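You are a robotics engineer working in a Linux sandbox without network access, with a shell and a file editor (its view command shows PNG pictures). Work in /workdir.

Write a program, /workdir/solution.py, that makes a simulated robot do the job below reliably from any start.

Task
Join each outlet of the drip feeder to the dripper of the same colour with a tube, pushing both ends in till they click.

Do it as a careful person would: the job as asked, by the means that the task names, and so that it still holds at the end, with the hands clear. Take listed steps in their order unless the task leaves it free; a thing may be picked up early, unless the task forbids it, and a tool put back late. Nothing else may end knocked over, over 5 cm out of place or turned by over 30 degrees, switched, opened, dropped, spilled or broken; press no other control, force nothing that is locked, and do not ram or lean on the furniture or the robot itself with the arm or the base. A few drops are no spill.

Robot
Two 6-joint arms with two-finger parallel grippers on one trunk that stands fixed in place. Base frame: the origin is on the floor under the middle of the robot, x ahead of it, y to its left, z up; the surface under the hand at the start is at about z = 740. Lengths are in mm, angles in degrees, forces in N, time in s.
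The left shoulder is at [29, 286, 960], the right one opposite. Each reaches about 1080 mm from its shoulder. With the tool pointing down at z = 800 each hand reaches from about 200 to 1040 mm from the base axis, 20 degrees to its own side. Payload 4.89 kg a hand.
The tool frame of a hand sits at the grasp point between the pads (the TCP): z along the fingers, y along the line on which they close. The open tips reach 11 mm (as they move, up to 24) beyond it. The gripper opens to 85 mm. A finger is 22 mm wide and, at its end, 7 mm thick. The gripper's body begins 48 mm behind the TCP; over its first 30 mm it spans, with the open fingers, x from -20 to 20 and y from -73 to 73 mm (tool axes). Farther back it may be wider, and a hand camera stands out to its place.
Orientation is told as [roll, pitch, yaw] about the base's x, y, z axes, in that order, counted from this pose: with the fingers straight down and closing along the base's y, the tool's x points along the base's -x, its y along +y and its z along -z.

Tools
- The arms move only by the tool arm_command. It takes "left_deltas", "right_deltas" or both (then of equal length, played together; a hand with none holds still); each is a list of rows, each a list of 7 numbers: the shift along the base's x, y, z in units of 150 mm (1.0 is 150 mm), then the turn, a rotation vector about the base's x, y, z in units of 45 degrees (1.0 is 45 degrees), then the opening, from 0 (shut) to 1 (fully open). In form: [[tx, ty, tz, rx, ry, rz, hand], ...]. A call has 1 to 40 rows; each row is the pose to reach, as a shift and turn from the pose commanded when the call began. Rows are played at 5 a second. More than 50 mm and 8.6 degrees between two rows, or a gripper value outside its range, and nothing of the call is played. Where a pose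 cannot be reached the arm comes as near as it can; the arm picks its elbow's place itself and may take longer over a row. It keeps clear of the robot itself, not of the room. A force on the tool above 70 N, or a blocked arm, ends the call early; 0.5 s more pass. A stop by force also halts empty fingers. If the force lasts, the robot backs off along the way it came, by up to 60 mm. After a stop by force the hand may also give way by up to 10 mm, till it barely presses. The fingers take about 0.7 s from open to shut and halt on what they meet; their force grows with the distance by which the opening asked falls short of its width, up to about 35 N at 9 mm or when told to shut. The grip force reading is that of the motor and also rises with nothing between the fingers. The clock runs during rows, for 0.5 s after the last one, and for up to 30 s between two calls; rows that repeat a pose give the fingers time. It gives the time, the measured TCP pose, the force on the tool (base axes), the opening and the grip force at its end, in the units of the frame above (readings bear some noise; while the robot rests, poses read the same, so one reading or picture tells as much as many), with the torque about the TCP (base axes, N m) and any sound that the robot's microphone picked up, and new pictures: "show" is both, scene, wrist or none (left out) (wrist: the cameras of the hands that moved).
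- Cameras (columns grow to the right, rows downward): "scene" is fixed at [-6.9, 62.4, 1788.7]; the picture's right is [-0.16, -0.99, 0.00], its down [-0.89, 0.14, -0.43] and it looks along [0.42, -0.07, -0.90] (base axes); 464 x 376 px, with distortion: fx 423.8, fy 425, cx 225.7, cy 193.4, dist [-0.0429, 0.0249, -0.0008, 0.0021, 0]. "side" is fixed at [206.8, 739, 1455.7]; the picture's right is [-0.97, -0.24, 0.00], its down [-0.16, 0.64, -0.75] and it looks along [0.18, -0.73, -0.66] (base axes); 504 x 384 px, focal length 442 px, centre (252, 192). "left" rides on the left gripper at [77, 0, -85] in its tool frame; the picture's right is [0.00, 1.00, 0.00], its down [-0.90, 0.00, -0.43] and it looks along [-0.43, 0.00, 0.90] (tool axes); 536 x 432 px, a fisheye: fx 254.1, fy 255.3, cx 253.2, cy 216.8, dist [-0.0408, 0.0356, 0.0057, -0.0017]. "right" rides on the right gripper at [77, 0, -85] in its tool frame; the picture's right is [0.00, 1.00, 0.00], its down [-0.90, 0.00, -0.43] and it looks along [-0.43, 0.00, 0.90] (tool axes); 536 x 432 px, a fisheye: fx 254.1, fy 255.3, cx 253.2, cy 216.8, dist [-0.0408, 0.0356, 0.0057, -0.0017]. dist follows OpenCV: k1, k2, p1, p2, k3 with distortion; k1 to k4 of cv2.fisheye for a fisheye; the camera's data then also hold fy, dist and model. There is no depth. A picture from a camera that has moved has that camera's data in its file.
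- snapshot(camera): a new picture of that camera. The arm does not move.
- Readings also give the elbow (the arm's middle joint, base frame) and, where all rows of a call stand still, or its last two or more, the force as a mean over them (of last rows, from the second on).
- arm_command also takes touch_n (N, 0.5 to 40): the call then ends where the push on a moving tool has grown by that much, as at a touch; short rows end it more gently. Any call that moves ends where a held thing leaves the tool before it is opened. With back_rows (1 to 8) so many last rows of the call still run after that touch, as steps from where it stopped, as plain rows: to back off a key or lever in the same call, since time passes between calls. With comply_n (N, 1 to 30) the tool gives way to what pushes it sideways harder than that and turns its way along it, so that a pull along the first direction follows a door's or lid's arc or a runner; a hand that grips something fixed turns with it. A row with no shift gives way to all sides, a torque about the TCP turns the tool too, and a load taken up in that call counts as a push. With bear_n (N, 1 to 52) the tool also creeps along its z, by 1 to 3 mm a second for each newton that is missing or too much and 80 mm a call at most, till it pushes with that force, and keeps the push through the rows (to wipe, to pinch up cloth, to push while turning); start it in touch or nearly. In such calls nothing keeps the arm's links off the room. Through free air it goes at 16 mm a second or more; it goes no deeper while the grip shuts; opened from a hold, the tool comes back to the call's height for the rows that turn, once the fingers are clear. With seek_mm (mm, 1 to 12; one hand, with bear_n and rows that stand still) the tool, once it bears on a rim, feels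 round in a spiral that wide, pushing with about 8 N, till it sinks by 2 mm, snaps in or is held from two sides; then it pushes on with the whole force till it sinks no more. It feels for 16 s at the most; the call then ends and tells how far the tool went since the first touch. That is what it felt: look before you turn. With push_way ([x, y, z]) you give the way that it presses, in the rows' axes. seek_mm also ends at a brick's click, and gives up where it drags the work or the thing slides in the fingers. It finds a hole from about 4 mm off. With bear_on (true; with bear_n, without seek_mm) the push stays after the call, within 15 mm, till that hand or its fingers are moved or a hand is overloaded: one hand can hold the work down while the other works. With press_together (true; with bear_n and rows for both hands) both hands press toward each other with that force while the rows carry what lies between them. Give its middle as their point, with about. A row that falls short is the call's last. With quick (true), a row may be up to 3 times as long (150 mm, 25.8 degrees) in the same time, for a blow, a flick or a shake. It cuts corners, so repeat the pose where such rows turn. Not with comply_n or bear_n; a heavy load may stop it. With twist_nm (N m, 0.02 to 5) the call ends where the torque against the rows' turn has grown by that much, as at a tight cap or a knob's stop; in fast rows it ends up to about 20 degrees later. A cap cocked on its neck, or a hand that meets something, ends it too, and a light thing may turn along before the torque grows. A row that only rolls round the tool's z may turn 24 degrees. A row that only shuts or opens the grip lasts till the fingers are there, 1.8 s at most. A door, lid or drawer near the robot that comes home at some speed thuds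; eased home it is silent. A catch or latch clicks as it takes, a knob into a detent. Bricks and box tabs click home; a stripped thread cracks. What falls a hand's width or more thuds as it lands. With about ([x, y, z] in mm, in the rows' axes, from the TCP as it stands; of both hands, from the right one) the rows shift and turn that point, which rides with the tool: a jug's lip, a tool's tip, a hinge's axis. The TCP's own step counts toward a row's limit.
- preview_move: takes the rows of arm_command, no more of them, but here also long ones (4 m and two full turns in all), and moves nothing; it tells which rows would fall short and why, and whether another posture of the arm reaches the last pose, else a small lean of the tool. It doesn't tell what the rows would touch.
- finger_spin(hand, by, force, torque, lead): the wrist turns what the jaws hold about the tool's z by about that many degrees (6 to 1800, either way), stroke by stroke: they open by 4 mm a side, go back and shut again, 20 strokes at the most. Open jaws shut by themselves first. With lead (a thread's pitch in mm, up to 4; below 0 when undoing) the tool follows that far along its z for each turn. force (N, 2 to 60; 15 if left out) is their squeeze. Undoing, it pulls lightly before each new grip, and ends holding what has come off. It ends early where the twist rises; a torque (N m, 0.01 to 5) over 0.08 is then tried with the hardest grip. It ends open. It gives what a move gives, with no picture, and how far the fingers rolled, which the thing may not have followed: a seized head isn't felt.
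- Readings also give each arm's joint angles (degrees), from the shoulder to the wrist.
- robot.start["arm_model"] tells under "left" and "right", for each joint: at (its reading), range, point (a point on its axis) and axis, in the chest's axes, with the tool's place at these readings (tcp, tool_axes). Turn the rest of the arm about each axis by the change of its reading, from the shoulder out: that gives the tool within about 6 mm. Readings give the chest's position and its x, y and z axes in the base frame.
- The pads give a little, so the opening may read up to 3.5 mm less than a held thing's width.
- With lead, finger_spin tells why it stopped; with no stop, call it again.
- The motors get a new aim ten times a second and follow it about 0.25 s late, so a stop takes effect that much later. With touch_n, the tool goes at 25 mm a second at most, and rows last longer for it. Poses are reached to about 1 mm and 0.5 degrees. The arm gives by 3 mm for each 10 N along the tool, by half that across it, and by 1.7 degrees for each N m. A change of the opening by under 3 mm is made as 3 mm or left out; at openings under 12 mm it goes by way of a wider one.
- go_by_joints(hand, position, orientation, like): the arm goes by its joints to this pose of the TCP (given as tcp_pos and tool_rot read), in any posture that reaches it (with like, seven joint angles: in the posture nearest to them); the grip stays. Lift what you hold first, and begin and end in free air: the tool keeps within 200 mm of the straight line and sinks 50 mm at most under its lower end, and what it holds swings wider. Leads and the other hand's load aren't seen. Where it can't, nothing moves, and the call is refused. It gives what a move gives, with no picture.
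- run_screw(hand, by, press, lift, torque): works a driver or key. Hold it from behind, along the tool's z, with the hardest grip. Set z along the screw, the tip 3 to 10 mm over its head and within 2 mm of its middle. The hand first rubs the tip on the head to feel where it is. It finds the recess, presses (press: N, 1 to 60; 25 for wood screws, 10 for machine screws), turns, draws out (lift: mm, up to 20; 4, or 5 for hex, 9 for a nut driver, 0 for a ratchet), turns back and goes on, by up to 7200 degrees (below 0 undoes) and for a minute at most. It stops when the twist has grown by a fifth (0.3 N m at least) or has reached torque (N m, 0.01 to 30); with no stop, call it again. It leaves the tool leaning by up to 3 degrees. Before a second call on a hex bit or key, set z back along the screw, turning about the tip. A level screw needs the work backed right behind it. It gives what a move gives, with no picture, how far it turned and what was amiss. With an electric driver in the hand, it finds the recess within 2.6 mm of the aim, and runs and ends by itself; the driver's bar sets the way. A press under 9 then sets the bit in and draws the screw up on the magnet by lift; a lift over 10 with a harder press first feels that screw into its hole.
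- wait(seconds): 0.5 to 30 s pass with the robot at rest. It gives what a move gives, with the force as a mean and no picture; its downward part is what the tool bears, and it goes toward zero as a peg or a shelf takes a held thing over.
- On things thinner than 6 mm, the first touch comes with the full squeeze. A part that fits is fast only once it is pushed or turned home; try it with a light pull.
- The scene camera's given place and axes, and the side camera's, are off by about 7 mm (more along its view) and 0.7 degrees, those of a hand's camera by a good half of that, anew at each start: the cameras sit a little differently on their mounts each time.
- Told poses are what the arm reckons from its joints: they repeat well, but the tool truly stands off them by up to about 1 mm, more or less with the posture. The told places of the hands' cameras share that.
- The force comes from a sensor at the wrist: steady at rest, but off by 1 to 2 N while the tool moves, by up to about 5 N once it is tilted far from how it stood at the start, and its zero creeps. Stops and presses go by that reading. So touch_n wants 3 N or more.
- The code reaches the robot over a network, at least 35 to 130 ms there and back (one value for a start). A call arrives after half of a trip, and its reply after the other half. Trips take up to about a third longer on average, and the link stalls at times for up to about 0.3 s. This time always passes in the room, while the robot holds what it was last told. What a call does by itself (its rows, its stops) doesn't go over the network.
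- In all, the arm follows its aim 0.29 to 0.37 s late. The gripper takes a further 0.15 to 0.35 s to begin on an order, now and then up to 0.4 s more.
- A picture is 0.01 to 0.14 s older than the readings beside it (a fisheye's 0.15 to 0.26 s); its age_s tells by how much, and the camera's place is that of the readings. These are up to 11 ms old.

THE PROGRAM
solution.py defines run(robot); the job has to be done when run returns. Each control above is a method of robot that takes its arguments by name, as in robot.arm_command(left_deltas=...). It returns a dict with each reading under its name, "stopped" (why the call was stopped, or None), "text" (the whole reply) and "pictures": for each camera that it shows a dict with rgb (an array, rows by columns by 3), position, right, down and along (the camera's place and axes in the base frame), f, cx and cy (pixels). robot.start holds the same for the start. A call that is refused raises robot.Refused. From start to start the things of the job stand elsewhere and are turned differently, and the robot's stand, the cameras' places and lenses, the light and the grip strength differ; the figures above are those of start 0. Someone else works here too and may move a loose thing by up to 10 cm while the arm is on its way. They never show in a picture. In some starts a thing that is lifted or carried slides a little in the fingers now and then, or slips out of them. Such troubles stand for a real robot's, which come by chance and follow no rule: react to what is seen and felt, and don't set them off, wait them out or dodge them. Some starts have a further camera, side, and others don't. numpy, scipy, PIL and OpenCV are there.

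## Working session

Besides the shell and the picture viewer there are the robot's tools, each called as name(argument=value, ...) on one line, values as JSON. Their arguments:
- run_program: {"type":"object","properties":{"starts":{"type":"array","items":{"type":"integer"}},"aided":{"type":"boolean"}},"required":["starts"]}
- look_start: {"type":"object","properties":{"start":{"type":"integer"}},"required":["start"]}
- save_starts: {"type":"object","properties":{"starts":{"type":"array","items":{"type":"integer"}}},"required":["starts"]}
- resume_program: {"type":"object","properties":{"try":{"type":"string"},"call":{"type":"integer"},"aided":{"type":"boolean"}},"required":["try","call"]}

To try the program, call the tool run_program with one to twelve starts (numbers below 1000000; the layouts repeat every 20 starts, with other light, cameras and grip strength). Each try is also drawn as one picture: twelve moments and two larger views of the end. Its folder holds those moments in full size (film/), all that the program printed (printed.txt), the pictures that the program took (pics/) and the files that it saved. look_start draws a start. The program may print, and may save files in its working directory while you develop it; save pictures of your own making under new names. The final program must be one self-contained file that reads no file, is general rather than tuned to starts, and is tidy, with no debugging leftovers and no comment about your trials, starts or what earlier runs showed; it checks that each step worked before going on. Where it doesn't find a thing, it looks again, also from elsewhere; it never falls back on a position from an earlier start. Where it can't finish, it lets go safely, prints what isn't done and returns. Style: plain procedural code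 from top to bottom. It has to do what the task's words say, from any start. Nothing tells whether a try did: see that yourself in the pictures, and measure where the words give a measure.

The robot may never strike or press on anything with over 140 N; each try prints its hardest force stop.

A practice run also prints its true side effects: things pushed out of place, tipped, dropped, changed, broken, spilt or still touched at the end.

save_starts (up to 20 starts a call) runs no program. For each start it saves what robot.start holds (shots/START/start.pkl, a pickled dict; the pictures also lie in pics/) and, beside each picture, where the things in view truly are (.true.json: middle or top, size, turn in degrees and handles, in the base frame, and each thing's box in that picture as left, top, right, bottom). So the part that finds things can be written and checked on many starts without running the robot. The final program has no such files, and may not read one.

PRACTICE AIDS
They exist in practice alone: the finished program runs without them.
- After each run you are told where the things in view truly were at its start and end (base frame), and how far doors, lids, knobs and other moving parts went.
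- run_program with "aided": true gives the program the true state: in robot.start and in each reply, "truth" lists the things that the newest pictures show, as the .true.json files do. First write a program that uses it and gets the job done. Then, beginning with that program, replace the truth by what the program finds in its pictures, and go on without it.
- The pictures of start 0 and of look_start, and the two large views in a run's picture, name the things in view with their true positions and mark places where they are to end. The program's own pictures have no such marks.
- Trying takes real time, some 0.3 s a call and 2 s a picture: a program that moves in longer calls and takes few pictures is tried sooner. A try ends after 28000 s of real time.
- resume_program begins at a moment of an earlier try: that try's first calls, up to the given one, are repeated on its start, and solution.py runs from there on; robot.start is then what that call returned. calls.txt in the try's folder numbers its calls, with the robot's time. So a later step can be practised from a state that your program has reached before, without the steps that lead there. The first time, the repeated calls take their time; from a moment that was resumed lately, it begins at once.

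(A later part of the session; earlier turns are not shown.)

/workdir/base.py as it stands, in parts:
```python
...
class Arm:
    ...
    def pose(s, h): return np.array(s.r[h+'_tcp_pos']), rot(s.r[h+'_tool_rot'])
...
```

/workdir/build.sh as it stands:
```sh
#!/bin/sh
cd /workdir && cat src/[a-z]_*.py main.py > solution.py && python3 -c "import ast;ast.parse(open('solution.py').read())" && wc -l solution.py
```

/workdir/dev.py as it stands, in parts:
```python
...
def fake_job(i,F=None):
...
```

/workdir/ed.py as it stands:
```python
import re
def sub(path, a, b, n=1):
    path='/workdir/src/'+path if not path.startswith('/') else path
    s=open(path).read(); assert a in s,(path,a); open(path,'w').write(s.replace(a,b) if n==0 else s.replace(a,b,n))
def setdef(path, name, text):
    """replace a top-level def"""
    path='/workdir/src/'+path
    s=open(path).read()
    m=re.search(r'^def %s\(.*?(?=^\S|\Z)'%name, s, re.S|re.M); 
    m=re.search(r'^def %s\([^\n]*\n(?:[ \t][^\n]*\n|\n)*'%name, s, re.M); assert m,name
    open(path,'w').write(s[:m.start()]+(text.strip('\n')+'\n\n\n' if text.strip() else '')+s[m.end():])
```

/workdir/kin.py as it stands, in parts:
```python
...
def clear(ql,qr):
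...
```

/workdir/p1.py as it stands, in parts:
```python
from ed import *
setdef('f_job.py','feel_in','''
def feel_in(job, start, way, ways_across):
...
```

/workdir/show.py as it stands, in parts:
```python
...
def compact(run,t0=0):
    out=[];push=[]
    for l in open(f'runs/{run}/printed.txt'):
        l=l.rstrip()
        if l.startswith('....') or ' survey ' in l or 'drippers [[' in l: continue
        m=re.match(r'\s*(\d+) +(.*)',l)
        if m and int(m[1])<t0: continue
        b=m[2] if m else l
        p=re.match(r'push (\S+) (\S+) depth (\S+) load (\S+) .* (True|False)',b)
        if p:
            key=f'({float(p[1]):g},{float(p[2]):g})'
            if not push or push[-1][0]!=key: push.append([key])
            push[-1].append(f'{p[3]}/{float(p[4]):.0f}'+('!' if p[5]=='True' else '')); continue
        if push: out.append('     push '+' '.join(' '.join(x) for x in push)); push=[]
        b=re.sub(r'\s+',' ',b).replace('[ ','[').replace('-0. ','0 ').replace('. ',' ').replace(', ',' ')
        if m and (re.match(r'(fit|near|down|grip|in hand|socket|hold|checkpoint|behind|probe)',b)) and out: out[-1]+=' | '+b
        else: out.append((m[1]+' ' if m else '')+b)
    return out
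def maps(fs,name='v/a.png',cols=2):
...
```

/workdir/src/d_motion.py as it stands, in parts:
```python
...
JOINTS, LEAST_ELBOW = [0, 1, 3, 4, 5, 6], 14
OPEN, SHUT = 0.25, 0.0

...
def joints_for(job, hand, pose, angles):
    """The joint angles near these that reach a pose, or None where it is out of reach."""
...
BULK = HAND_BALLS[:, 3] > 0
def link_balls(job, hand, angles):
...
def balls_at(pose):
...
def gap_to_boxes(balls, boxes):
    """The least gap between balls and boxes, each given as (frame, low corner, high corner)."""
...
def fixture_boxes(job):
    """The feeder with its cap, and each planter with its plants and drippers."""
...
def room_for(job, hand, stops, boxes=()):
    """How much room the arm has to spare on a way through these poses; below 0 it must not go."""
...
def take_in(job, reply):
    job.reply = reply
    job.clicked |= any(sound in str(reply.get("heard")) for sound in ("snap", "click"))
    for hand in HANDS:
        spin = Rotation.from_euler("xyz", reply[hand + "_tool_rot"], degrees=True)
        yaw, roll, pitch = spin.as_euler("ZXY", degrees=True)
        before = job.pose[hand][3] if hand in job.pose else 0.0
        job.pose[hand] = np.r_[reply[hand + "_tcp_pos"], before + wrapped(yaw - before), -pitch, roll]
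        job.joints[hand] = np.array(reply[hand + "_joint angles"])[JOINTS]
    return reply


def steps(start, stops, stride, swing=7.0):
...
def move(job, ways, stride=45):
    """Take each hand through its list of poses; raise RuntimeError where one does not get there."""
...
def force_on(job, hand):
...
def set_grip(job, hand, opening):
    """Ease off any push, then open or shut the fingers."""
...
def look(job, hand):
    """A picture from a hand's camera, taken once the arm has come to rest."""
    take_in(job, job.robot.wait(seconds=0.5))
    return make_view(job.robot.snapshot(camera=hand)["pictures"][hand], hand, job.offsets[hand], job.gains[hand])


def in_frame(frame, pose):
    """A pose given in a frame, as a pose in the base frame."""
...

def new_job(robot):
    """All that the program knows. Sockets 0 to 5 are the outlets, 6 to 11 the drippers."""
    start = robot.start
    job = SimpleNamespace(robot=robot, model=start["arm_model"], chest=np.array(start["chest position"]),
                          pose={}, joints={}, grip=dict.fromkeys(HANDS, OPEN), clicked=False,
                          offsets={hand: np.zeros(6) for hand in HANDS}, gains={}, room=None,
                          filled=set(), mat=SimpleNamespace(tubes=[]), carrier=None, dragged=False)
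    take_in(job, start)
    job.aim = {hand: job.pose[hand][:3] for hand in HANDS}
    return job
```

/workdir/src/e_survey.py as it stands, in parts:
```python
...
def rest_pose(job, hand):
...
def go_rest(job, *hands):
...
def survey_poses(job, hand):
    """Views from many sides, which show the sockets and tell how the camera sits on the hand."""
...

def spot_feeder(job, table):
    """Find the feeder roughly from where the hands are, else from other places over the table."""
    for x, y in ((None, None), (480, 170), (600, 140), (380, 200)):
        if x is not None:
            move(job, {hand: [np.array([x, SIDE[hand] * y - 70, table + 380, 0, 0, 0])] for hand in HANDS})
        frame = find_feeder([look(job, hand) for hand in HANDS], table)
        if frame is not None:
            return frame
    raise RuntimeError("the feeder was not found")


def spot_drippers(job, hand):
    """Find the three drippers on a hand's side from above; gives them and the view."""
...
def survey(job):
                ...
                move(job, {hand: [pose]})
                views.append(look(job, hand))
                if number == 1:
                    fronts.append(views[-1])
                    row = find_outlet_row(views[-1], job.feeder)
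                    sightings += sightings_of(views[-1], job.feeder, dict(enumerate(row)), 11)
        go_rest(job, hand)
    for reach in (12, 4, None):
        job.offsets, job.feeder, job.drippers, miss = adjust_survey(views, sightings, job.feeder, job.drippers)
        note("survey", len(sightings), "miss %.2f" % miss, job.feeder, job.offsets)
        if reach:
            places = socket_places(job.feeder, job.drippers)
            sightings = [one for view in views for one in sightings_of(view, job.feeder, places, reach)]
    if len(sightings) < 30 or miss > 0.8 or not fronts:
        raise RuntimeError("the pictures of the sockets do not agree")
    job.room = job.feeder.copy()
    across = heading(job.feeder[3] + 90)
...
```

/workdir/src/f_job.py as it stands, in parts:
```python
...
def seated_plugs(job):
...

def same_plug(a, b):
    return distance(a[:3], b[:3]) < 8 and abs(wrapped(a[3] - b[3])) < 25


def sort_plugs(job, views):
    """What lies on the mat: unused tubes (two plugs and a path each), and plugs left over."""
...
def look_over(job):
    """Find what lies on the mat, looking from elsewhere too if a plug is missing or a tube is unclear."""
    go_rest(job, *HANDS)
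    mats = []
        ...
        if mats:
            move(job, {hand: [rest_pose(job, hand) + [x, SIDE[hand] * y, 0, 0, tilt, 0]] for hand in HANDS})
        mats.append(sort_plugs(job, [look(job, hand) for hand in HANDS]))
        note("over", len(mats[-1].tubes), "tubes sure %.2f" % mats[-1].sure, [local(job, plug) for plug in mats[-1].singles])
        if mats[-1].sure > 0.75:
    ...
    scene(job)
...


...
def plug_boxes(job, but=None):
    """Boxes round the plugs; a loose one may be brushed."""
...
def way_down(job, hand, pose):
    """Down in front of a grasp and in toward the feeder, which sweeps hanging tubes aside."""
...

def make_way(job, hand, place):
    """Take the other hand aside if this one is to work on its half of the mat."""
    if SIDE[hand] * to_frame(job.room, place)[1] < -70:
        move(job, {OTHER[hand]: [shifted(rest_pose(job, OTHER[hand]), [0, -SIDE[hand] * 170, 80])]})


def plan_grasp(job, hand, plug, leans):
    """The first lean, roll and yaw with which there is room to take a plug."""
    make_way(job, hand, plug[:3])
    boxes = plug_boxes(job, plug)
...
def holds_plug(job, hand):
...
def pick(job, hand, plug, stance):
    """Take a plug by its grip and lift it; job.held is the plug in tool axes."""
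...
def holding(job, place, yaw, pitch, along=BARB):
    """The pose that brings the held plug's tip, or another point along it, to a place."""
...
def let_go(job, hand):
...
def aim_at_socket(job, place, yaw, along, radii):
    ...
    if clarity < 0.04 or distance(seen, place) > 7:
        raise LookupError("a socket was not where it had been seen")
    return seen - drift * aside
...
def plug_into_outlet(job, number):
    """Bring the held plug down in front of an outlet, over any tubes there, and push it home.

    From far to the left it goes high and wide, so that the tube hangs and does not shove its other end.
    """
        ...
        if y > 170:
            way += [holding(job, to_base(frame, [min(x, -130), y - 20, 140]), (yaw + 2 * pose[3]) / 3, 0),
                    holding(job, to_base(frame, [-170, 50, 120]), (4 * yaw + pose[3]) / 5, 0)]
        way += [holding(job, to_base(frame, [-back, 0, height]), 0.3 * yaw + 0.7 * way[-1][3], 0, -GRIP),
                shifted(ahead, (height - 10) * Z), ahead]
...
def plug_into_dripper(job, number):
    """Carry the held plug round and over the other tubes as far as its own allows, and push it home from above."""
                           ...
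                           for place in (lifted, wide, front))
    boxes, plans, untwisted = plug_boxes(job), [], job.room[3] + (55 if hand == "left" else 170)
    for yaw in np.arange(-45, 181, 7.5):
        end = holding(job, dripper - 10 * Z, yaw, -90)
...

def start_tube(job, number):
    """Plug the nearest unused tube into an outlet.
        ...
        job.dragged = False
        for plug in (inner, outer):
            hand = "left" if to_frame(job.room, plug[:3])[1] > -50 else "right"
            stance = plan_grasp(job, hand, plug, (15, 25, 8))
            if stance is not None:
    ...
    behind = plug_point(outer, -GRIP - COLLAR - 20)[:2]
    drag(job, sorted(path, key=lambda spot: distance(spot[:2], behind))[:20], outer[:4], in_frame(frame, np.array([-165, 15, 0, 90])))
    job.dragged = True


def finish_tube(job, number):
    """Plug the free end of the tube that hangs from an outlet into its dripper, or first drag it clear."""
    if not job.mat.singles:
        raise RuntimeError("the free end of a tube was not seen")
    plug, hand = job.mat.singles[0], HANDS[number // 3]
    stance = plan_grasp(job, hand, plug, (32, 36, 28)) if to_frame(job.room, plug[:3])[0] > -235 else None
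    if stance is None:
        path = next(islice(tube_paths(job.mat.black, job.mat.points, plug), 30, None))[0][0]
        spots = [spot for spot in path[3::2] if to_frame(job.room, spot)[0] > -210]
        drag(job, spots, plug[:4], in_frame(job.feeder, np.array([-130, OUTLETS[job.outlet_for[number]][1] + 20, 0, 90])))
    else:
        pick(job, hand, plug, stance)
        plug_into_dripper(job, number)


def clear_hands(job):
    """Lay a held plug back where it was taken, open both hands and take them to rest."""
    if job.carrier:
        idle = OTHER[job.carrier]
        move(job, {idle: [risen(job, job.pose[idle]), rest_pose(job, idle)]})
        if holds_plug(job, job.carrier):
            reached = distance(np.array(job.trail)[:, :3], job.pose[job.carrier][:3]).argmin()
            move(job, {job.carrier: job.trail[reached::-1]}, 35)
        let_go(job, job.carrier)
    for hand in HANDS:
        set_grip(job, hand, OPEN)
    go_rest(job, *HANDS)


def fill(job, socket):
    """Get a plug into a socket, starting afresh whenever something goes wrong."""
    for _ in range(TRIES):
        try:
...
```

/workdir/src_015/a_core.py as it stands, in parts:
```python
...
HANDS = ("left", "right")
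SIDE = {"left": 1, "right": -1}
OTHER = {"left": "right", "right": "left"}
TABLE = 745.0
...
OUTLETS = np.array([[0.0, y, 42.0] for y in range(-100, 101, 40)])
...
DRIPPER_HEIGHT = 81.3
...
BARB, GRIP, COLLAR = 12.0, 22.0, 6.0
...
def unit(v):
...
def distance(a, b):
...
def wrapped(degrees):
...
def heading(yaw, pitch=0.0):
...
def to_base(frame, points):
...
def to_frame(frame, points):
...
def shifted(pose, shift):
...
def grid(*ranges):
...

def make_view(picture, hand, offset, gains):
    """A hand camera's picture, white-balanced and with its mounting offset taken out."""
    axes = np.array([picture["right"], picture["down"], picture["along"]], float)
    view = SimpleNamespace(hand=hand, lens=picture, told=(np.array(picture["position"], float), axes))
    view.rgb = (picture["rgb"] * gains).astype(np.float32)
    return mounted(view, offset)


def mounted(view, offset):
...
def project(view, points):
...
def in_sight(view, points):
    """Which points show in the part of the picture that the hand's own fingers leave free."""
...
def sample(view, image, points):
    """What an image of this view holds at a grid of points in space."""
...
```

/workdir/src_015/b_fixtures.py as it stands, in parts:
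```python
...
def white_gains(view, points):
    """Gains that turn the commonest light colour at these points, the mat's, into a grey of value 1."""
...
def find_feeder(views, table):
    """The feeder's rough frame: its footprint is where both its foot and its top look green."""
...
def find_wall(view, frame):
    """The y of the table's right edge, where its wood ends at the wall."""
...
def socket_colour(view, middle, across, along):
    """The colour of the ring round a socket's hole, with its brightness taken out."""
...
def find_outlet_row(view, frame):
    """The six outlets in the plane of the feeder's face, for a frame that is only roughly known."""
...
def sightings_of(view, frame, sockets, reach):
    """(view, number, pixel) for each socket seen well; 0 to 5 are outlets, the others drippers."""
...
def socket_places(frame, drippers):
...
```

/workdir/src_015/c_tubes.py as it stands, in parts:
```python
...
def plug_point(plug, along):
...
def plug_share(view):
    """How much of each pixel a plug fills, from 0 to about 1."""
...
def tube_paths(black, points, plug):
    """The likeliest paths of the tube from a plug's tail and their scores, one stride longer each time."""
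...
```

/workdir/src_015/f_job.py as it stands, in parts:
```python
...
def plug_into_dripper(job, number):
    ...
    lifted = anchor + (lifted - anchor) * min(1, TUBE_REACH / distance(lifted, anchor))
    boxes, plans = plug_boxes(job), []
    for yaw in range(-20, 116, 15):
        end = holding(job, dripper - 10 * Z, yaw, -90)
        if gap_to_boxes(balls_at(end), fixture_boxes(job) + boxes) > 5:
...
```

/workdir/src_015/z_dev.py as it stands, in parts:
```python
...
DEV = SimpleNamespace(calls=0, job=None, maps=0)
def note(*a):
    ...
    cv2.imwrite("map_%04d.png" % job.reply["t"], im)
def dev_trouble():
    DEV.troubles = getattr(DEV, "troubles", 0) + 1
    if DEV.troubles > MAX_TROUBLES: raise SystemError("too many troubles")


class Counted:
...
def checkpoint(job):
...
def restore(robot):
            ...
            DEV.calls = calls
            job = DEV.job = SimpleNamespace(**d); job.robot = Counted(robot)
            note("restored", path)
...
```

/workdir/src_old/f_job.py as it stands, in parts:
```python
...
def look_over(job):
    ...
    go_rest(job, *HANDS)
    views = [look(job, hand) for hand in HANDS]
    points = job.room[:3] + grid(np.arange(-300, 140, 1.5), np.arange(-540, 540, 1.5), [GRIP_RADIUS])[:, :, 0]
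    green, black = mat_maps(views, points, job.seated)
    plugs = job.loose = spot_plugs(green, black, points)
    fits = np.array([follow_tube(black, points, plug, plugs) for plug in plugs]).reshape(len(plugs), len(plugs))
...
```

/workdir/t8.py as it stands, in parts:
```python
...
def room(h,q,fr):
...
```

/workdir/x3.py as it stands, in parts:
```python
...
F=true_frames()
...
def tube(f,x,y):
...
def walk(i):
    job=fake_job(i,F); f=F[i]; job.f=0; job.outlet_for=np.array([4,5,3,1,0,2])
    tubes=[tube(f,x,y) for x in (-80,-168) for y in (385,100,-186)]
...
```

View /workdir/v/a.png

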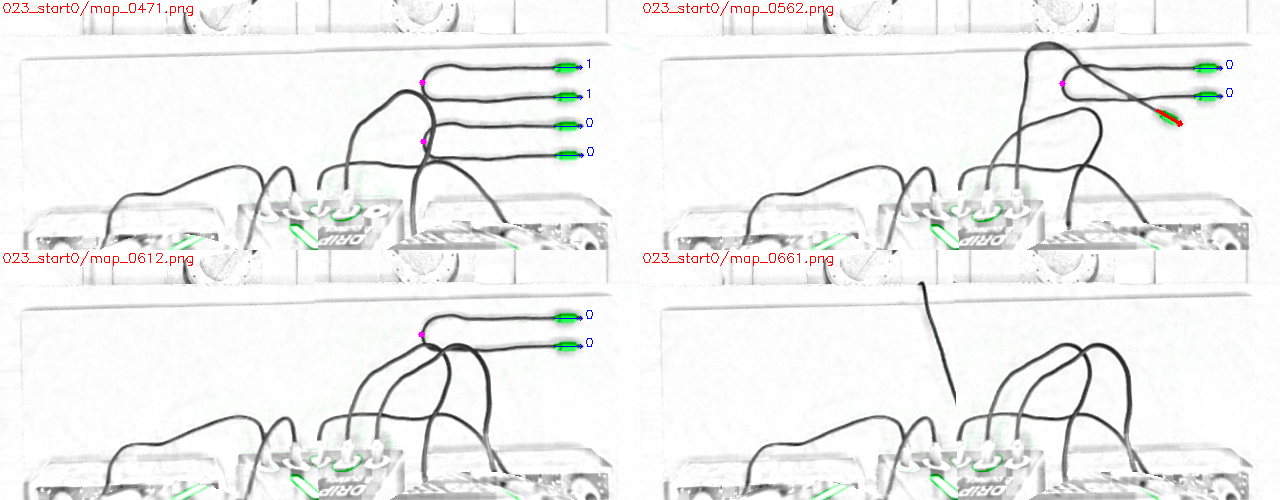

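```bash
cd /workdir && cp -r src src_023 && python - <<'EOF'
from ed import *
setdef('f_job.py','drag','''
def drag(job, ways):
    """Move a tube along the first of these ways with room; a way lists the frames that a spot of it passes."""
    boxes = plug_boxes(job)
    for way, flipped in product(ways, (0, 1)):
        middle = (way[0] + way[-1]) / 2
        hand = "left" if to_frame(job.room, middle[:3])[1] > 0 else "right"
        flip = sorted(wrapped(middle[3] + np.array([0, 180])), key=abs)[flipped] - middle[3]
        start, *stops = (np.r_[frame + [0, 0, 24, flip], 0, 0] for frame in way)
        if gap_to_boxes(balls_at(start), fixture_boxes(job) + boxes) > 7:
            make_way(job, hand, min(start, stops[-1], key=lambda pose: SIDE[hand] * pose[1])[:3])
            if room_for(job, hand, way_down(job, hand, start) + stops[:-1], boxes) > 2:
                break
    else:
        raise RuntimeError("there was no room to take a tube")
    note("drag", hand, to_frame(job.room, start[:3]), to_frame(job.room, stops[-1][:3]), "yaw %.0f to %.0f" % (start[3], stops[-1][3]))
    job.grip[hand] = WIDE
    move(job, {hand: way_down(job, hand, start)[:-1]})
    move(job, {hand: [start]}, 9)
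    set_grip(job, hand, SHUT)
    note("  grip", job.reply[hand + "_width"], force_on(job, hand))
    if not 1.2 < job.reply[hand + "_width"] < 7:
        raise RuntimeError("the fingers missed a tube")
    move(job, {hand: stops}, 25)
    let_go(job, hand)


def drag_plug(job, plug, spots, goal):
    """Take a plug's tube at one of these spots and bring the plug to a frame on the mat."""
    ways = []
    for x, y, angle in spots:
        start = np.array([x, y, job.room[2], np.degrees(angle)])
        end = to_base(np.r_[goal[:2], plug[2], goal[3]], to_frame(plug[:4], start[:3]))
        end = np.r_[end, start[3] + wrapped(goal[3] - plug[3])]
        ways.append([start, start + [0, 0, 25, 0], end + [0, 0, 25, 0], end + [0, 0, 2, 0]])
    drag(job, ways)


def haul_in(job, number):
    """Lift the tube that runs from an outlet over the mat's edge, and lay it along the mat to the right."""
    ys, slants, ticks = np.arange(-450, 450, 1.5), np.arange(-60, 61, 7.5), np.arange(-35, 10, 3.0)
    middles = to_base(job.room, grid([-225], ys, [0])[0, :, 0])
    lines = ticks[:, None] * np.array([heading(job.room[3] + 180 + slant) for slant in slants])[:, None]
    cells = ((middles[:, None] + lines.reshape(-1, 3) - job.mat.points[0, 0])[..., 1::-1] / 1.5).astype(np.float32)
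    darkness = np.minimum(cv2.remap(job.mat.black, cells, None, cv2.INTER_LINEAR) / 0.6, 1)
    darkness = darkness.reshape(len(ys), len(slants), -1).mean(-1)
    place, slant = np.unravel_index(darkness.argmax(), darkness.shape)
    note("overhang", ys[place], slants[slant], "dark %.2f" % darkness.max())
    if darkness.max() < 0.6:
        raise RuntimeError("the free end of a tube was not seen")
    anchor = to_base(job.feeder, OUTLETS[number] - (GRIP + COLLAR) * X)
    slack, yaw = 0.88 * distance(middles[place], anchor), job.room[3] + 180
    start = np.r_[middles[place], yaw + slants[slant]]
    high, wide = (to_base(np.r_[anchor, job.room[3]], slack * unit(np.array(way))) for way in ([-3, -2, 10], [-5, -8, 4]))
    down = to_base(np.r_[anchor[:2], job.room[2:]], [-90, -np.sqrt(slack ** 2 - 80 ** 2), 2])
    drag(job, [[start, start + [0, 0, 40, 0], np.r_[high, yaw + 30], np.r_[high, yaw + 85], np.r_[wide, yaw + 90], np.r_[down, yaw + 85]]])
''')
sub('d_motion.py','OPEN, SHUT = 0.25, 0.0','WIDE, OPEN, SHUT = 0.36, 0.25, 0.0')
sub('f_job.py','''    drag(job, sorted(path, key=lambda spot: distance(spot[:2], behind))[:20], outer[:4], in_frame(frame, np.array([-165, 15, 0, 90])))
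''','''    spots = sorted(path, key=lambda spot: distance(spot[:2], behind))[:20]
    drag_plug(job, outer, spots, in_frame(frame, np.array([-165, 15, 0, 90])))
''')
setdef('f_job.py','finish_tube','''
def finish_tube(job, number):
    """Plug the free end of the tube that hangs from an outlet into its dripper, or first drag it clear."""
    outlet = job.outlet_for[number]
    plugs = [plug for plug in job.mat.singles if to_frame(job.room, plug[:3])[0] > -245]
    if not plugs:
        return haul_in(job, outlet)
    plug, hand = plugs[0], HANDS[number // 3]
    stance = plan_grasp(job, hand, plug, (32, 36, 28))
    if stance is None:
        path = next(islice(tube_paths(job.mat.black, job.mat.points, plug), 30, None))[0][0]
        spots = [spot for spot in path[3::2] if to_frame(job.room, spot)[0] > -230]
        drag_plug(job, plug, spots, in_frame(job.feeder, np.array([-130, OUTLETS[outlet][1] + 20, 0, 90])))
    else:
        pick(job, hand, plug, stance)
        plug_into_dripper(job, number)
''')
sub('f_job.py','''            way += [holding(job, to_base(frame, [min(x, -130), y - 20, 140]), (yaw + 2 * pose[3]) / 3, 0),
                    holding(job, to_base(frame, [-170, 50, 120]), (4 * yaw + pose[3]) / 5, 0)]
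''','''            way += [holding(job, to_base(frame, [min(x, -110), y - 20, 150]), (yaw + 3 * pose[3]) / 4, 10),
                    holding(job, to_base(frame, [-75, y / 2, 210]), yaw, 20)]
''')
sub('f_job.py','''From far to the left it goes high and wide, so that the tube hangs and does not shove its other end.''','''From far to the left it goes high, so that the tube has no slack to shove its other end with.''')
sub('f_job.py','''    boxes, plans, untwisted = plug_boxes(job), [], job.room[3] + (55 if hand == "left" else 170)
''','''    boxes, plans = plug_boxes(job), []
    untwisted = pose[3] - (pose[3] - job.room[3]) % 360 + (55 if hand == "left" else 270)
''')
sub('f_job.py','for yaw in np.arange(-45, 181, 7.5):','for yaw in np.arange(-60, 173, 7.5):')
EOF
grep -n "untwisted" src/f_job.py; ./build.sh; python lint.py; OMP_NUM_THREADS=1 python x3.py 3 16 & OMP_NUM_THREADS=1 python x3.py 0 2; wait
```

```text
413:    untwisted = pose[3] - (pose[3] - job.room[3]) % 360 + (55 if hand == "left" else 270)
421:            plans.append((min(room, 8) - abs(yaw - untwisted) / 40, room, way, yaw))
1327 solution.py
unused: ['at_height', 'new_job', 'run', 'survey', 'time', 'truth_held']
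unused local truth_near {'job'}
3 FAIL there was no room to take a tube 30s d2 52.5/12/50 | d0 52.5/12/110 | d4 157.5/20/110
16 FAIL there was no room to take a tube 21s d2 52.5/12/50 | d0 52.5/12/110 | d4 157.5/20/110
0 ok 38s d2 52.5/12/50 | d0 52.5/12/110 | d4 165.0/20/110 | drag right [-190, -236, 24] [-165, -95, 26] -89 to -89 | d3 172.5/20/110 | d1 30.0/14/110 | d5 157.5/20/50
2 ok 29s d2 52.5/12/50 | d0 52.5/12/110 | d4 150.0/20/110 | drag right [-190, -236, 24] [-165, -95, 26] 88 to 88 | d3 157.5/17/110 | d1 30.0/11/110 | d5 142.5/8/50
```

```bash
cd /workdir && cat > x4.py <<'EOF'
from x3 import *
i=3
job=fake_job(i,F); f=F[i]; print(f); go_rest(job,*HANDS)
def detail(job,hand,stops):
    angles, other = job.joints[hand], OTHER[hand]
    others = np.vstack([link_balls(job, other, job.joints[other]), balls_at(job.pose[other])[BULK]])
    fixtures = fixture_boxes(job)
    bounds = [(job.room, [-330, -2000, -500], [2000, 2000, 0]), (np.zeros(4), [-2000, -2000, 0], [2000, job.wall, 2000])]
    for pose in steps(job.pose[hand], stops, 60, 12):
        a = joints_for(job, hand, pose, angles)
        if a is None: print('unreach',pose.round(),angles.round()); return
        angles=a
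        tool, links = balls_at(pose), link_balls(job, hand, angles)
        bulk = np.vstack([links, tool[BULK]])
        between = distance(bulk[:, None, :3], others[:, :3]) - bulk[:, 3:] - others[:, 3]
        r=np.array([gap_to_boxes(tool, fixtures), gap_to_boxes(bulk, bounds),gap_to_boxes(links, fixtures) - 10, between.min() - 20])
        if r.min()<5: print(pose.round(),r.round(),angles.round())
    print('end',angles.round())
print(job.model['right']['range'])
for yaw in (-90,90):
  for x in (-190,-146):
    s=in_frame(f,np.array([x,-236,24,yaw,0,0.])); e=in_frame(f,np.array([x+25,-95,49,yaw,0,0.]))
    detail(job,'right',way_down(job,'right',s)+[e])
EOF
OMP_NUM_THREADS=1 python x4.py
```

```text
[ 4.40554151e+02 -6.32193021e+01  7.49000000e+02 -4.02069046e-01]
[[-170.0, 170.0], [-95.0, 112.0], [0.0, 0.0], [2.0, 164.0], [-66.0, 273.0], [-170.0, 170.0], [-175.0, 175.0]]
unreach [ 239. -298.  826.  -90.    0.    0.] [ -4. -41. 158. 118.  90.  87.]
unreach [ 239. -298.  826.  -90.    0.    0.] [ -4. -41. 158. 118.  90.  87.]
unreach [ 239. -298.  826.   90.    0.    0.] [ -4. -41. 158. 118.  90. -93.]
unreach [ 239. -298.  826.   90.    0.    0.] [ -4. -41. 158. 118.  90. -93.]
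```

```bash
cd /workdir && python - <<'EOF'
from ed import *
sub('f_job.py','''    for way, flipped in product(ways, (0, 1)):
        middle = (way[0] + way[-1]) / 2
        hand = "left" if to_frame(job.room, middle[:3])[1] > 0 else "right"
        flip = sorted(wrapped(middle[3] + np.array([0, 180])), key=abs)[flipped] - middle[3]
''','''    for hand, way, flipped in product(hands_for(job, (ways[0][0] + ways[0][-1]) / 2), ways, (0, 1)):
        middle = (way[0][3] + way[-1][3]) / 2
        flip = sorted(wrapped(middle + np.array([0, 180])), key=abs)[flipped] - middle
''')
sub('f_job.py','''def make_way(job, hand, place):
    """Take the other hand aside if this one is to work on its half of the mat."""
    if SIDE[hand] * to_frame(job.room, place)[1] < -70:
        move(job, {OTHER[hand]: [shifted(rest_pose(job, OTHER[hand]), [0, -SIDE[hand] * 170, 80])]})
''','''def hands_for(job, place):
    """Both hands, the nearer one first."""
    return HANDS if to_frame(job.room, place[:3])[1] > -50 else HANDS[::-1]


def make_way(job, hand, place):
    """Have this hand at rest, and the other one aside if the work is on its half of the mat."""
    other = OTHER[hand]
    aside = (SIDE[hand] * to_frame(job.room, place)[1] < -70) * np.array([0, SIDE[other] * 170, 80])
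    poses = {hand: rest_pose(job, hand), other: shifted(rest_pose(job, other), aside)}
    if any(distance(job.pose[one], poses[one]) > 5 for one in HANDS):
        move(job, {one: [poses[one]] for one in HANDS})
''')
sub('f_job.py','''        for plug in (inner, outer):
            hand = "left" if to_frame(job.room, plug[:3])[1] > -50 else "right"
            stance''','''        for plug in (inner, outer):
            hand = hands_for(job, plug)[0]
            stance''')
sub('f_job.py','distance(spot[:2], behind))[:20]','distance(spot[:2], behind))[:16:2]')
EOF
./build.sh; python lint.py; OMP_NUM_THREADS=1 python x3.py 3 16 17 & OMP_NUM_THREADS=1 python x3.py 6 13 10; wait
cat > main.py <<'EOF'
TRIES, MAX_TROUBLES = 3, 0
def run(robot):
    job = restore(robot)
    try:
        fill(job, 11)
        look_over(job)
    except Exception:
        print(traceback.format_exc()[-300:])
    print("." * 2000)
    note("filled", sorted(map(int, job.filled)))
EOF
./build.sh
```

```text
1334 solution.py
unused: ['at_height', 'new_job', 'run', 'survey', 'time', 'truth_held']
unused local truth_near {'job'}
6 ok 44s d2 52.5/11/50 | d0 52.5/11/110 | d4 172.5/20/110 | drag right [-190, -236, 24] [-165, -95, 26] 84 to 84 | d3 172.5/20/110 | d1 30.0/8/110 | d5 165.0/20/50
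13 ok 40s d2 60.0/12/50 | d0 60.0/12/110 | d4 157.5/20/110 | drag right [-190, -236, 24] [-165, -95, 26] -87 to -87 | d3 165.0/20/110 | d1 37.5/9/110 | d5 150.0/10/50
10 ok 34s d2 60.0/12/50 | d0 60.0/12/110 | d4 142.5/19/110 | drag right [-190, -236, 24] [-165, -95, 26] -86 to -86 | d3 157.5/8/110 | d1 37.5/10/110 | d5 37.5/10/50
3 ok 42s d2 52.5/12/50 | d0 52.5/12/110 | d4 157.5/20/110 | drag left [-190, -236, 24] [-165, -95, 26] 90 to 90 | d3 172.5/20/110 | d1 30.0/13/110 | d5 30.0/13/50
16 ok 39s d2 52.5/12/50 | d0 52.5/12/110 | d4 157.5/20/110 | drag left [-190, -236, 24] [-165, -95, 26] -90 to -90 | d3 172.5/20/110 | d1 30.0/14/110 | d5 30.0/14/50
17 ok 38s d2 52.5/12/50 | d0 52.5/12/110 | d4 157.5/20/110 | drag left [-190, -236, 24] [-165, -95, 26] -89 to -89 | d3 172.5/20/110 | d1 30.0/14/110 | d5 30.0/14/50
1332 solution.py
```

```bash
cd /workdir && cat main.py && ./build.sh && python lint.py
```

```text
TRIES, MAX_TROUBLES = 3, 0
def run(robot):
    job = restore(robot)
    try:
        fill(job, 11)
        look_over(job)
    except Exception:
        print(traceback.format_exc()[-300:])
    print("." * 2000)
    note("filled", sorted(map(int, job.filled)))
1332 solution.py
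unused: ['at_height', 'new_job', 'run', 'survey', 'time', 'truth_held']
unused local truth_near {'job'}
```

resume_program(try="023_start0", call=444)

```text
start 0: the program ran to its end; ended at 702 s after 35 calls; force stops 0; side effects: none; picture: runs/024_start0/film.png
truly, at the start (base frame, mm): drip tube middle [371.0, 228.0, 752.0]; tube end middle [346.0, 352.0, 755.0], turned 42.0 degrees; tube end middle [390.0, 353.0, 755.0], turned 33.0 degrees; drip tube middle [377.0, -57.0, 752.0]; tube end middle [352.0, 67.0, 755.0], turned 42.0 degrees; tube end middle [396.0, 68.0, 755.0], turned 33.0 degrees; drip tube middle [384.0, -342.0, 752.0]; tube end middle [359.0, -218.0, 755.0], turned 42.0 degrees; tube end middle [403.0, -217.0, 755.0], turned 33.0 degrees; drip tube middle [459.0, 230.0, 752.0]; tube end middle [434.0, 354.0, 755.0], turned 42.0 degrees; tube end middle [478.0, 355.0, 755.0], turned 33.0 degrees; drip tube middle [465.0, -55.0, 752.0]; tube end middle [440.0, 69.0, 755.0], turned 42.0 degrees; tube end middle [484.0, 70.0, 755.0], turned 33.0 degrees; drip tube middle [472.0, -340.0, 752.0]
truly, at the end (base frame, mm): drip tube middle [439.0, -146.0, 772.0]; tube end middle [305.0, -89.0, 749.0], turned 40.0 degrees; tube end middle [536.0, -40.0, 791.0], turned -88.0 degrees; drip tube middle [463.0, 131.0, 835.0]; tube end middle [570.0, 186.0, 840.0], turned -102.0 degrees; tube end middle [535.0, 41.0, 791.0], turned 102.0 degrees; drip tube middle [576.0, -152.0, 833.0]; tube end middle [580.0, -224.0, 839.0], turned -3.0 degrees; tube end middle [538.0, -79.0, 791.0], turned 142.0 degrees; drip tube middle [463.0, 182.0, 850.0]; tube end middle [568.0, 266.0, 839.0], turned -140.0 degrees; tube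 end middle [535.0, 81.0, 791.0], turned 112.0 degrees; drip tube middle [508.0, 178.0, 826.0]; tube end middle [567.0, 346.0, 839.0], turned -107.0 degrees; tube end middle [536.0, 2.0, 791.0], turned 84.0 degrees; drip tube middle [538.0, -260.0, 804.0]
3
  701 over 0 tubes sure 1.00 [[-246.4, -59.2, 6.5, 133.5, 0.0]]
  701 overhang -84.0 -37.5 dark 0.95
Trying again: there was no room to take a tube
 "solution.py", line 1252, in fill
    dev_trouble()
    ~~~~~~~~~~~^^
  File "solution.py", line 1294, in dev_trouble
    if DEV.troubles > MAX_TROUBLES: raise SystemError("too many troubles")
                                    ^^^^^^^^^^^^^^^^^^^^^^^^^^^^^^^^^^^^^^
SystemError: too many troubles

.............................................................................................................................................................................................................................................................................................................................................................................................................................................................................................................................................................................................................................................................................................................................................................................................................................................................................................................................................................................................................................................................................................................................................................................................................................................................................................................................................................................................................................................................................................................................................................................................................................................................................................................................................................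...................................................................................................................................................................................................................................................................................................................
  701 filled [0, 1, 2, 3, 4, 5, 6, 7, 8, 9, 10]
```

```bash
cd /workdir; python show.py 024_start0 && python -c "
import show,glob
show.maps(sorted(glob.glob('runs/024_start0/map_*.png'))[-2:])"
```

```text
656 restored /workdir/runs/023_start0/state_444.pkl
661 over 0 tubes sure 0.00 []
666 over 0 tubes sure 0.00 []
670 over 0 tubes sure 0.00 []
675 over 0 tubes sure 0.00 []
677 overhang -46.5 15.0 dark 0.99
677 drag right [-225 -46.5 24 ] [-118 -179.9 26 ] yaw 17 to 87 | grip 3.5 [0.1 -0.5 3 ] | checkpoint call 473
701 over 0 tubes sure 1.00 [[-246.4 -59.2 6.5 133.5 0.0]]
701 overhang -84.0 -37.5 dark 0.95
Trying again: there was no room to take a tube
 "solution.py" line 1252 in fill
 dev_trouble()
 ~~~~~~~~~~~^^
 File "solution.py" line 1294 in dev_trouble
 if DEV.troubles > MAX_TROUBLES: raise SystemError("too many troubles")
 ^^^^^^^^^^^^^^^^^^^^^^^^^^^^^^^^^^^^^^
SystemError: too many troubles

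701 filled [0 1 2 3 4 5 6 7 8 9 10]
```

View /workdir/runs/024_start0/film.png

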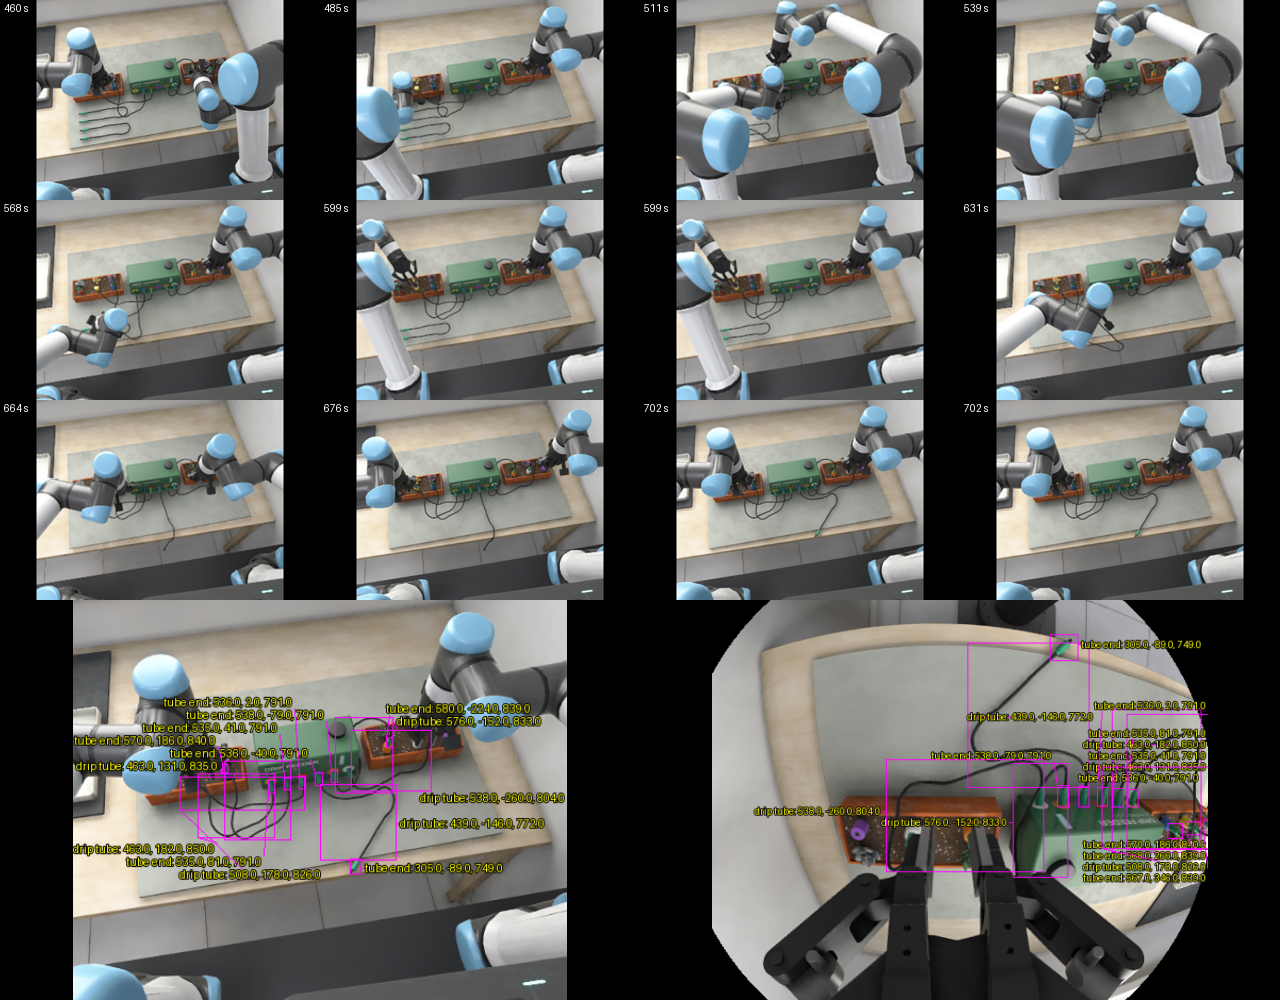

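View /workdir/v/a.png

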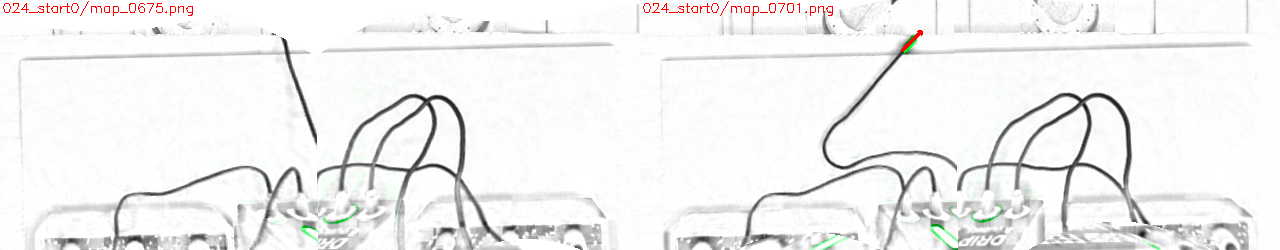

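```bash
cd /workdir && python - <<'EOF'
from ed import *
setdef('a_core.py','at_height','')
setdef('a_core.py','make_view','''
def make_view(picture, hand, offset, gains):
    """A hand camera's picture, white-balanced and with its mounting offset taken out."""
    axes = np.array([picture["right"], picture["down"], picture["along"]], float)
    view = SimpleNamespace(hand=hand, lens=picture, told=(np.array(picture["position"], float), axes))
    view.rgb = (picture["rgb"] * gains).astype(np.float32)
    return mounted(view, offset)
''')
setdef('b_fixtures.py','adjust_survey','''
def adjust_survey(views, sightings, frame, drippers, known_offsets):
    """Fit the feeder's frame, the drippers and, unless known, the cameras' mounting offsets to the sightings."""
    def unpack(x):
        offsets = known_offsets or dict(zip(HANDS, x[:12].reshape(2, 6)))
        for view in views:
            mounted(view, offsets[view.hand])
        return offsets, x[12:16], x[16:].reshape(6, 3)

    def errors(x):
        _, new_frame, new_drippers = unpack(x)
        places = socket_places(new_frame, new_drippers)
        misses = [project(view, places[number]) - pixel for view, number, pixel in sightings]
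        heights = new_drippers[:, 2] - new_frame[2] - DRIPPER_HEIGHT
        return np.r_[np.ravel(misses), x[:12] * np.tile([0.1] * 3 + [1.0] * 3, 2), heights, (x - first)[12:] / 200]

    first = np.r_[np.zeros(12), frame, drippers.ravel()]
    fit = least_squares(errors, first, loss="soft_l1", f_scale=0.7, max_nfev=30)
    return *unpack(fit.x), np.median(np.abs(errors(fit.x)[:2 * len(sightings)]))
''')
setdef('e_survey.py','spot_feeder','''
def spot_feeder(job):
    """Find the feeder roughly from high over the table: at first from where the hands are, else from elsewhere."""
    for x, y in ((None, None), (480, 170), (600, 140), (380, 200))[job.room is not None:]:
        if x is not None:
            move(job, {hand: [np.array([x, SIDE[hand] * y - 70, TABLE + 380, 0, 0, 0])] for hand in HANDS})
        frame = find_feeder([look(job, hand) for hand in HANDS], TABLE)
        if frame is not None:
            return frame
    raise RuntimeError("the feeder was not found")
''')
setdef('e_survey.py','survey','''
def match_colours(job, fronts, tops):
    """For each dripper, the outlet of the same colour."""
    across, places = heading(job.feeder[3] + 90), to_base(job.feeder, OUTLETS)
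    outlets = np.mean([[socket_colour(view, place, across, Z) for place in places] for view in fronts], 0)
    drippers = np.array([socket_colour(tops[HANDS[k // 3]], place, X, Y) for k, place in enumerate(job.drippers)])
    return linear_sum_assignment(distance(drippers[:, None], outlets) ** 2)[1]


def survey(job):
    """Find the feeder and the drippers; the first time also the wall, the cameras' offsets and the colours."""
    first_time = job.outlet_for is None
    job.feeder = spot_feeder(job)
    if first_time:
        job.room = job.feeder
    go_rest(job, *HANDS)
    rough, views, sightings, fronts, tops = {}, [], [], [], {}
    for hand in HANDS:
        rough[hand], tops[hand] = spot_drippers(job, hand)
    job.drippers = np.vstack([rough[hand] for hand in HANDS])
    if first_time:
        job.wall = find_wall(tops["right"], job.feeder)
    for first, hand in zip((6, 9), HANDS):
        views.append(tops[hand])
        sightings += sightings_of(tops[hand], job.feeder, dict(enumerate(rough[hand], first)), 5)
        for number, pose in enumerate(survey_poses(job, hand)[1:]):
            if room_for(job, hand, [pose]) > 0:
                move(job, {hand: [pose]})
                views.append(look(job, hand))
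                if number == 1:
                    fronts.append(views[-1])
                    row = find_outlet_row(views[-1], job.feeder)
                    sightings += sightings_of(views[-1], job.feeder, dict(enumerate(row)), 11)
        go_rest(job, hand)
    for reach in (12, 4, None):
        fit = adjust_survey(views, sightings, job.feeder, job.drippers, None if first_time else job.offsets)
        offsets, job.feeder, job.drippers, miss = fit
        note("survey", len(sightings), "miss %.2f" % miss, job.feeder, offsets)
        if reach:
            places = socket_places(job.feeder, job.drippers)
            sightings = [one for view in views for one in sightings_of(view, job.feeder, places, reach)]
    if len(sightings) < 30 - 2 * len(job.filled) or miss > 0.8 + 0.1 * len(job.filled) or not fronts:
        raise RuntimeError("the pictures of the sockets do not agree")
    if first_time:
        job.room, job.offsets, job.outlet_for = job.feeder, offsets, match_colours(job, fronts, tops)
    job.located = True
    note("drippers", to_frame(job.feeder, job.drippers).round(1).tolist(), job.outlet_for, "wall", job.wall - job.feeder[1])
''')
setdef('d_motion.py','new_job','''
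def new_job(robot):
    """All that the program knows. Sockets 0 to 5 are the outlets, 6 to 11 the drippers."""
    start = robot.start
    job = SimpleNamespace(robot=robot, model=start["arm_model"], chest=np.array(start["chest position"]),
                          pose={}, joints={}, grip=dict.fromkeys(HANDS, OPEN), clicked=False, popped=False,
                          offsets={hand: np.zeros(6) for hand in HANDS}, room=None, outlet_for=None, located=False,
                          filled=set(), mat=SimpleNamespace(tubes=[]), carrier=None, dragged=False)
    take_in(job, start)
    job.aim = {hand: job.pose[hand][:3] for hand in HANDS}
    table = grid(np.arange(300, 700, 8.0), np.arange(-400, 400, 8.0), [TABLE])[:, :, 0]
    job.gains = {hand: white_gains(make_view(start["pictures"][hand], hand, np.zeros(6), 1), table) for hand in HANDS}
    return job
''')
sub('d_motion.py','''for sound in ("snap", "click"))
''','''for sound in ("snap", "click"))
    job.popped |= "pop" in str(reply.get("heard"))
    if reply.get("heard") and DEV.job: note("  heard", reply["heard"])
''')
sub('f_job.py','''        raise LookupError("a socket was not where it had been seen")''','''        job.located = False
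        raise RuntimeError("a socket was not where it had been seen")''')
sub('f_job.py','''def same_plug(a, b):''','''def drop_popped(job, views):
    """After a pop, count the socket as empty in which the least of a plug shows."""
    shares, shown = [plug_share(view) for view in views], []
    for plug in seated_plugs(job):
        body = np.array([[plug_point(plug, -back) for back in range(4, 21, 2)]])
        shown.append(max((sample(view, share, body) * in_sight(view, body)).mean() for view, share in zip(views, shares)))
    note("  seated", dict(zip(map(int, job.filled), np.round(shown, 2).tolist())))
    if job.popped and min(shown, default=1) < 0.1:
        job.filled.remove(list(job.filled)[np.argmin(shown)])
    job.popped = False


def same_plug(a, b):''')
sub('f_job.py','''        mats.append(sort_plugs(job, [look(job, hand) for hand in HANDS]))
''','''        views = [look(job, hand) for hand in HANDS]
        drop_popped(job, views)
        mats.append(sort_plugs(job, views))
''')
setdef('f_job.py','start_tube','''
def clear_plug(job, plug, outlet):
    """Drag a plug that cannot be taken where it lies to the free mat in front of an outlet."""
    path = next(islice(tube_paths(job.mat.black, job.mat.points, plug), 24, None))[0][0]
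    spots = [spot for spot in path[3::2] if to_frame(job.room, spot)[0] > -230]
    drag_plug(job, plug, spots, in_frame(job.feeder, np.array([-130, OUTLETS[outlet][1] + 20, 0, 90])))


def start_tube(job, number):
    """Plug a stray plug, or else the nearest unused tube, into an outlet.

    A folded tube springs open as it slides. One that has far to go along the mat's edge is first
    dragged by its outer leg, so that it opens away from the edge.
    """
    frame = np.r_[to_base(job.feeder, OUTLETS[number]), job.room[3]]
    tubes = [tube for tube in job.mat.tubes if tube[2] is not None]
    if not tubes and not job.mat.singles:
        raise RuntimeError("no unused tube was seen")
    plugs = job.mat.singles[:1]
    if not plugs:
        *plugs, path = min(tubes, key=lambda tube: min(distance(plug[:3], frame[:3]) for plug in tube[:2]))
        plugs.sort(key=lambda plug: -to_frame(frame, plug[:3])[0])
        x, y, _ = to_frame(frame, plugs[0][:3])
        if not job.dragged and y < -190 - 1.35 * x:
            behind = plug_point(plugs[1], -GRIP - COLLAR - 20)[:2]
            spots = sorted(path, key=lambda spot: distance(spot[:2], behind))[:16:2]
            drag_plug(job, plugs[1], spots, in_frame(frame, np.array([-165, 15, 0, 90])))
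            job.dragged = True
            return
    for plug in plugs:
        for hand in hands_for(job, plug):
            stance = plan_grasp(job, hand, plug, (15, 25, 8))
            if stance is not None:
                pick(job, hand, plug, stance)
                plug_into_outlet(job, number)
                job.dragged = False
                return
    clear_plug(job, plugs[0], number)
''')
setdef('f_job.py','finish_tube','''
def finish_tube(job, number):
    """Plug the free end of the tube that hangs from an outlet into its dripper, or first drag it clear."""
    outlet, hand = job.outlet_for[number], HANDS[number // 3]
    if not job.mat.singles:
        return haul_in(job, outlet)
    plug = job.mat.singles[0]
    stance = plan_grasp(job, hand, plug, (32, 36, 28))
    if stance is None:
        return clear_plug(job, plug, outlet)
    pick(job, hand, plug, stance)
    plug_into_dripper(job, number)
''')
sub('f_job.py','''    """The first lean, roll and yaw with which there is room to take a plug."""
''','''    """The first lean, roll and yaw with which there is room to take a plug off the mat."""
    if to_frame(job.room, plug_point(plug, -GRIP / 2))[0] < -218:
        return None
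''')
setdef('f_job.py','clear_hands','''
def clear_hands(job):
    """Lay a held plug back where it was taken, open both hands and take them to rest."""
    for hand in HANDS:
        set_grip(job, hand, job.grip[hand])
    if job.carrier:
        hand, job.carrier = job.carrier, None
        go_rest(job, OTHER[hand])
        if holds_plug(job, hand):
            reached = distance(np.array(job.trail)[:, :3], job.pose[hand][:3]).argmin()
            move(job, {hand: job.trail[reached::-1]}, 35)
        let_go(job, hand)
    for hand in HANDS:
        set_grip(job, hand, OPEN)
    if job.room is not None:
        go_rest(job, *HANDS)
''')
setdef('f_job.py','fill','''
def empty_sockets(job):
    """The sockets still to fill, in an order in which each tube stays clear of the next ones."""
    sockets = [socket for number in (2, 0, 4, 3, 1, 5) for socket in (job.outlet_for[number], 6 + number)]
    return [socket for socket in sockets if socket not in job.filled]


def next_step(job):
    """Look at how things stand and take the next step; tells whether the job was already done."""
    if not job.located:
        survey(job)
        checkpoint(job)
    look_over(job)
    sockets = empty_sockets(job)
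    if sockets and sockets[0] < 6:
        start_tube(job, sockets[0])
    elif sockets:
        finish_tube(job, sockets[0] - 6)
    return not sockets
''')
open('main.py','w').write('''
STEPS, TRIES = 34, 4


def run(robot):
    job, failures, unsettled = dev_job(robot), 0, False
    for _ in range(STEPS):
        try:
            if unsettled:
                unsettled = False
                clear_hands(job)
            if failures >= TRIES or next_step(job):
                break
            failures = 0
            checkpoint(job)
        except (RuntimeError, robot.Refused) as trouble:
            print(f"Trouble: {trouble}")
            failures, unsettled = failures + 1, True
    print("." * 2000)
    note("filled", sorted(map(int, job.filled)))
''')
sub('z_dev.py','''def dev_trouble():
    DEV.troubles = getattr(DEV, "troubles", 0) + 1
    if DEV.troubles > MAX_TROUBLES: raise SystemError("too many troubles")
''','''def dev_job(robot):
    if robot.start["t"] > 0.5: return restore(robot)
    DEV.job = new_job(Counted(robot))
    return DEV.job
''')
sub('z_dev.py','''job = DEV.job = SimpleNamespace(**d);''','''job = DEV.job = SimpleNamespace(**{"located": True, "popped": False, **d});''')
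s=open('x3.py').read().replace("job.f=0; job.outlet_for","job.f=0; job.located=True; job.outlet_for"); open('x3.py','w').write(s)
s=open('dev.py').read()
if 'DEV=' not in s: open('dev.py','a').write("\nDEV=SimpleNamespace(job=None)\n")
s=open('show.py').read().replace("|behind|probe)","|behind|probe|heard)").replace("or 'drippers [[' in l:","or 'drippers [[' in l or ' seated {' in l:"); open('show.py','w').write(s)
EOF
./build.sh; python lint.py; grep -h -o '"heard[^,]*' -r runs/023_start0 | head; grep -n "heard" runs/02*/printed.txt | head -5;  OMP_NUM_THREADS=1 python x3.py 3 2
```

```text
1380 solution.py
unused: ['run', 'time', 'traceback', 'truth_held']
unused local truth_near {'job'}
"heard")) for sound in ("snap"
3 ok 40s d2 52.5/12/50 | d0 52.5/12/110 | d4 157.5/20/110 | drag left [-190, -236, 24] [-165, -95, 26] 90 to 90 | d3 172.5/20/110 | d1 30.0/13/110 | d5 30.0/13/50
2 ok 32s d2 52.5/12/50 | d0 52.5/12/110 | d4 150.0/20/110 | drag right [-190, -236, 24] [-165, -95, 26] 88 to 88 | d3 157.5/17/110 | d1 30.0/11/110 | d5 142.5/8/50
```

```bash
cd /workdir && python - <<'EOF'
from ed import *
sub('f_job.py','''    for hand in HANDS:
        set_grip(job, hand, job.grip[hand])
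''','''    for hand in sorted(HANDS, key=lambda hand: hand != job.carrier):
        set_grip(job, hand, job.grip[hand])
''')
EOF
./build.sh
```

```text
1380 solution.py
```

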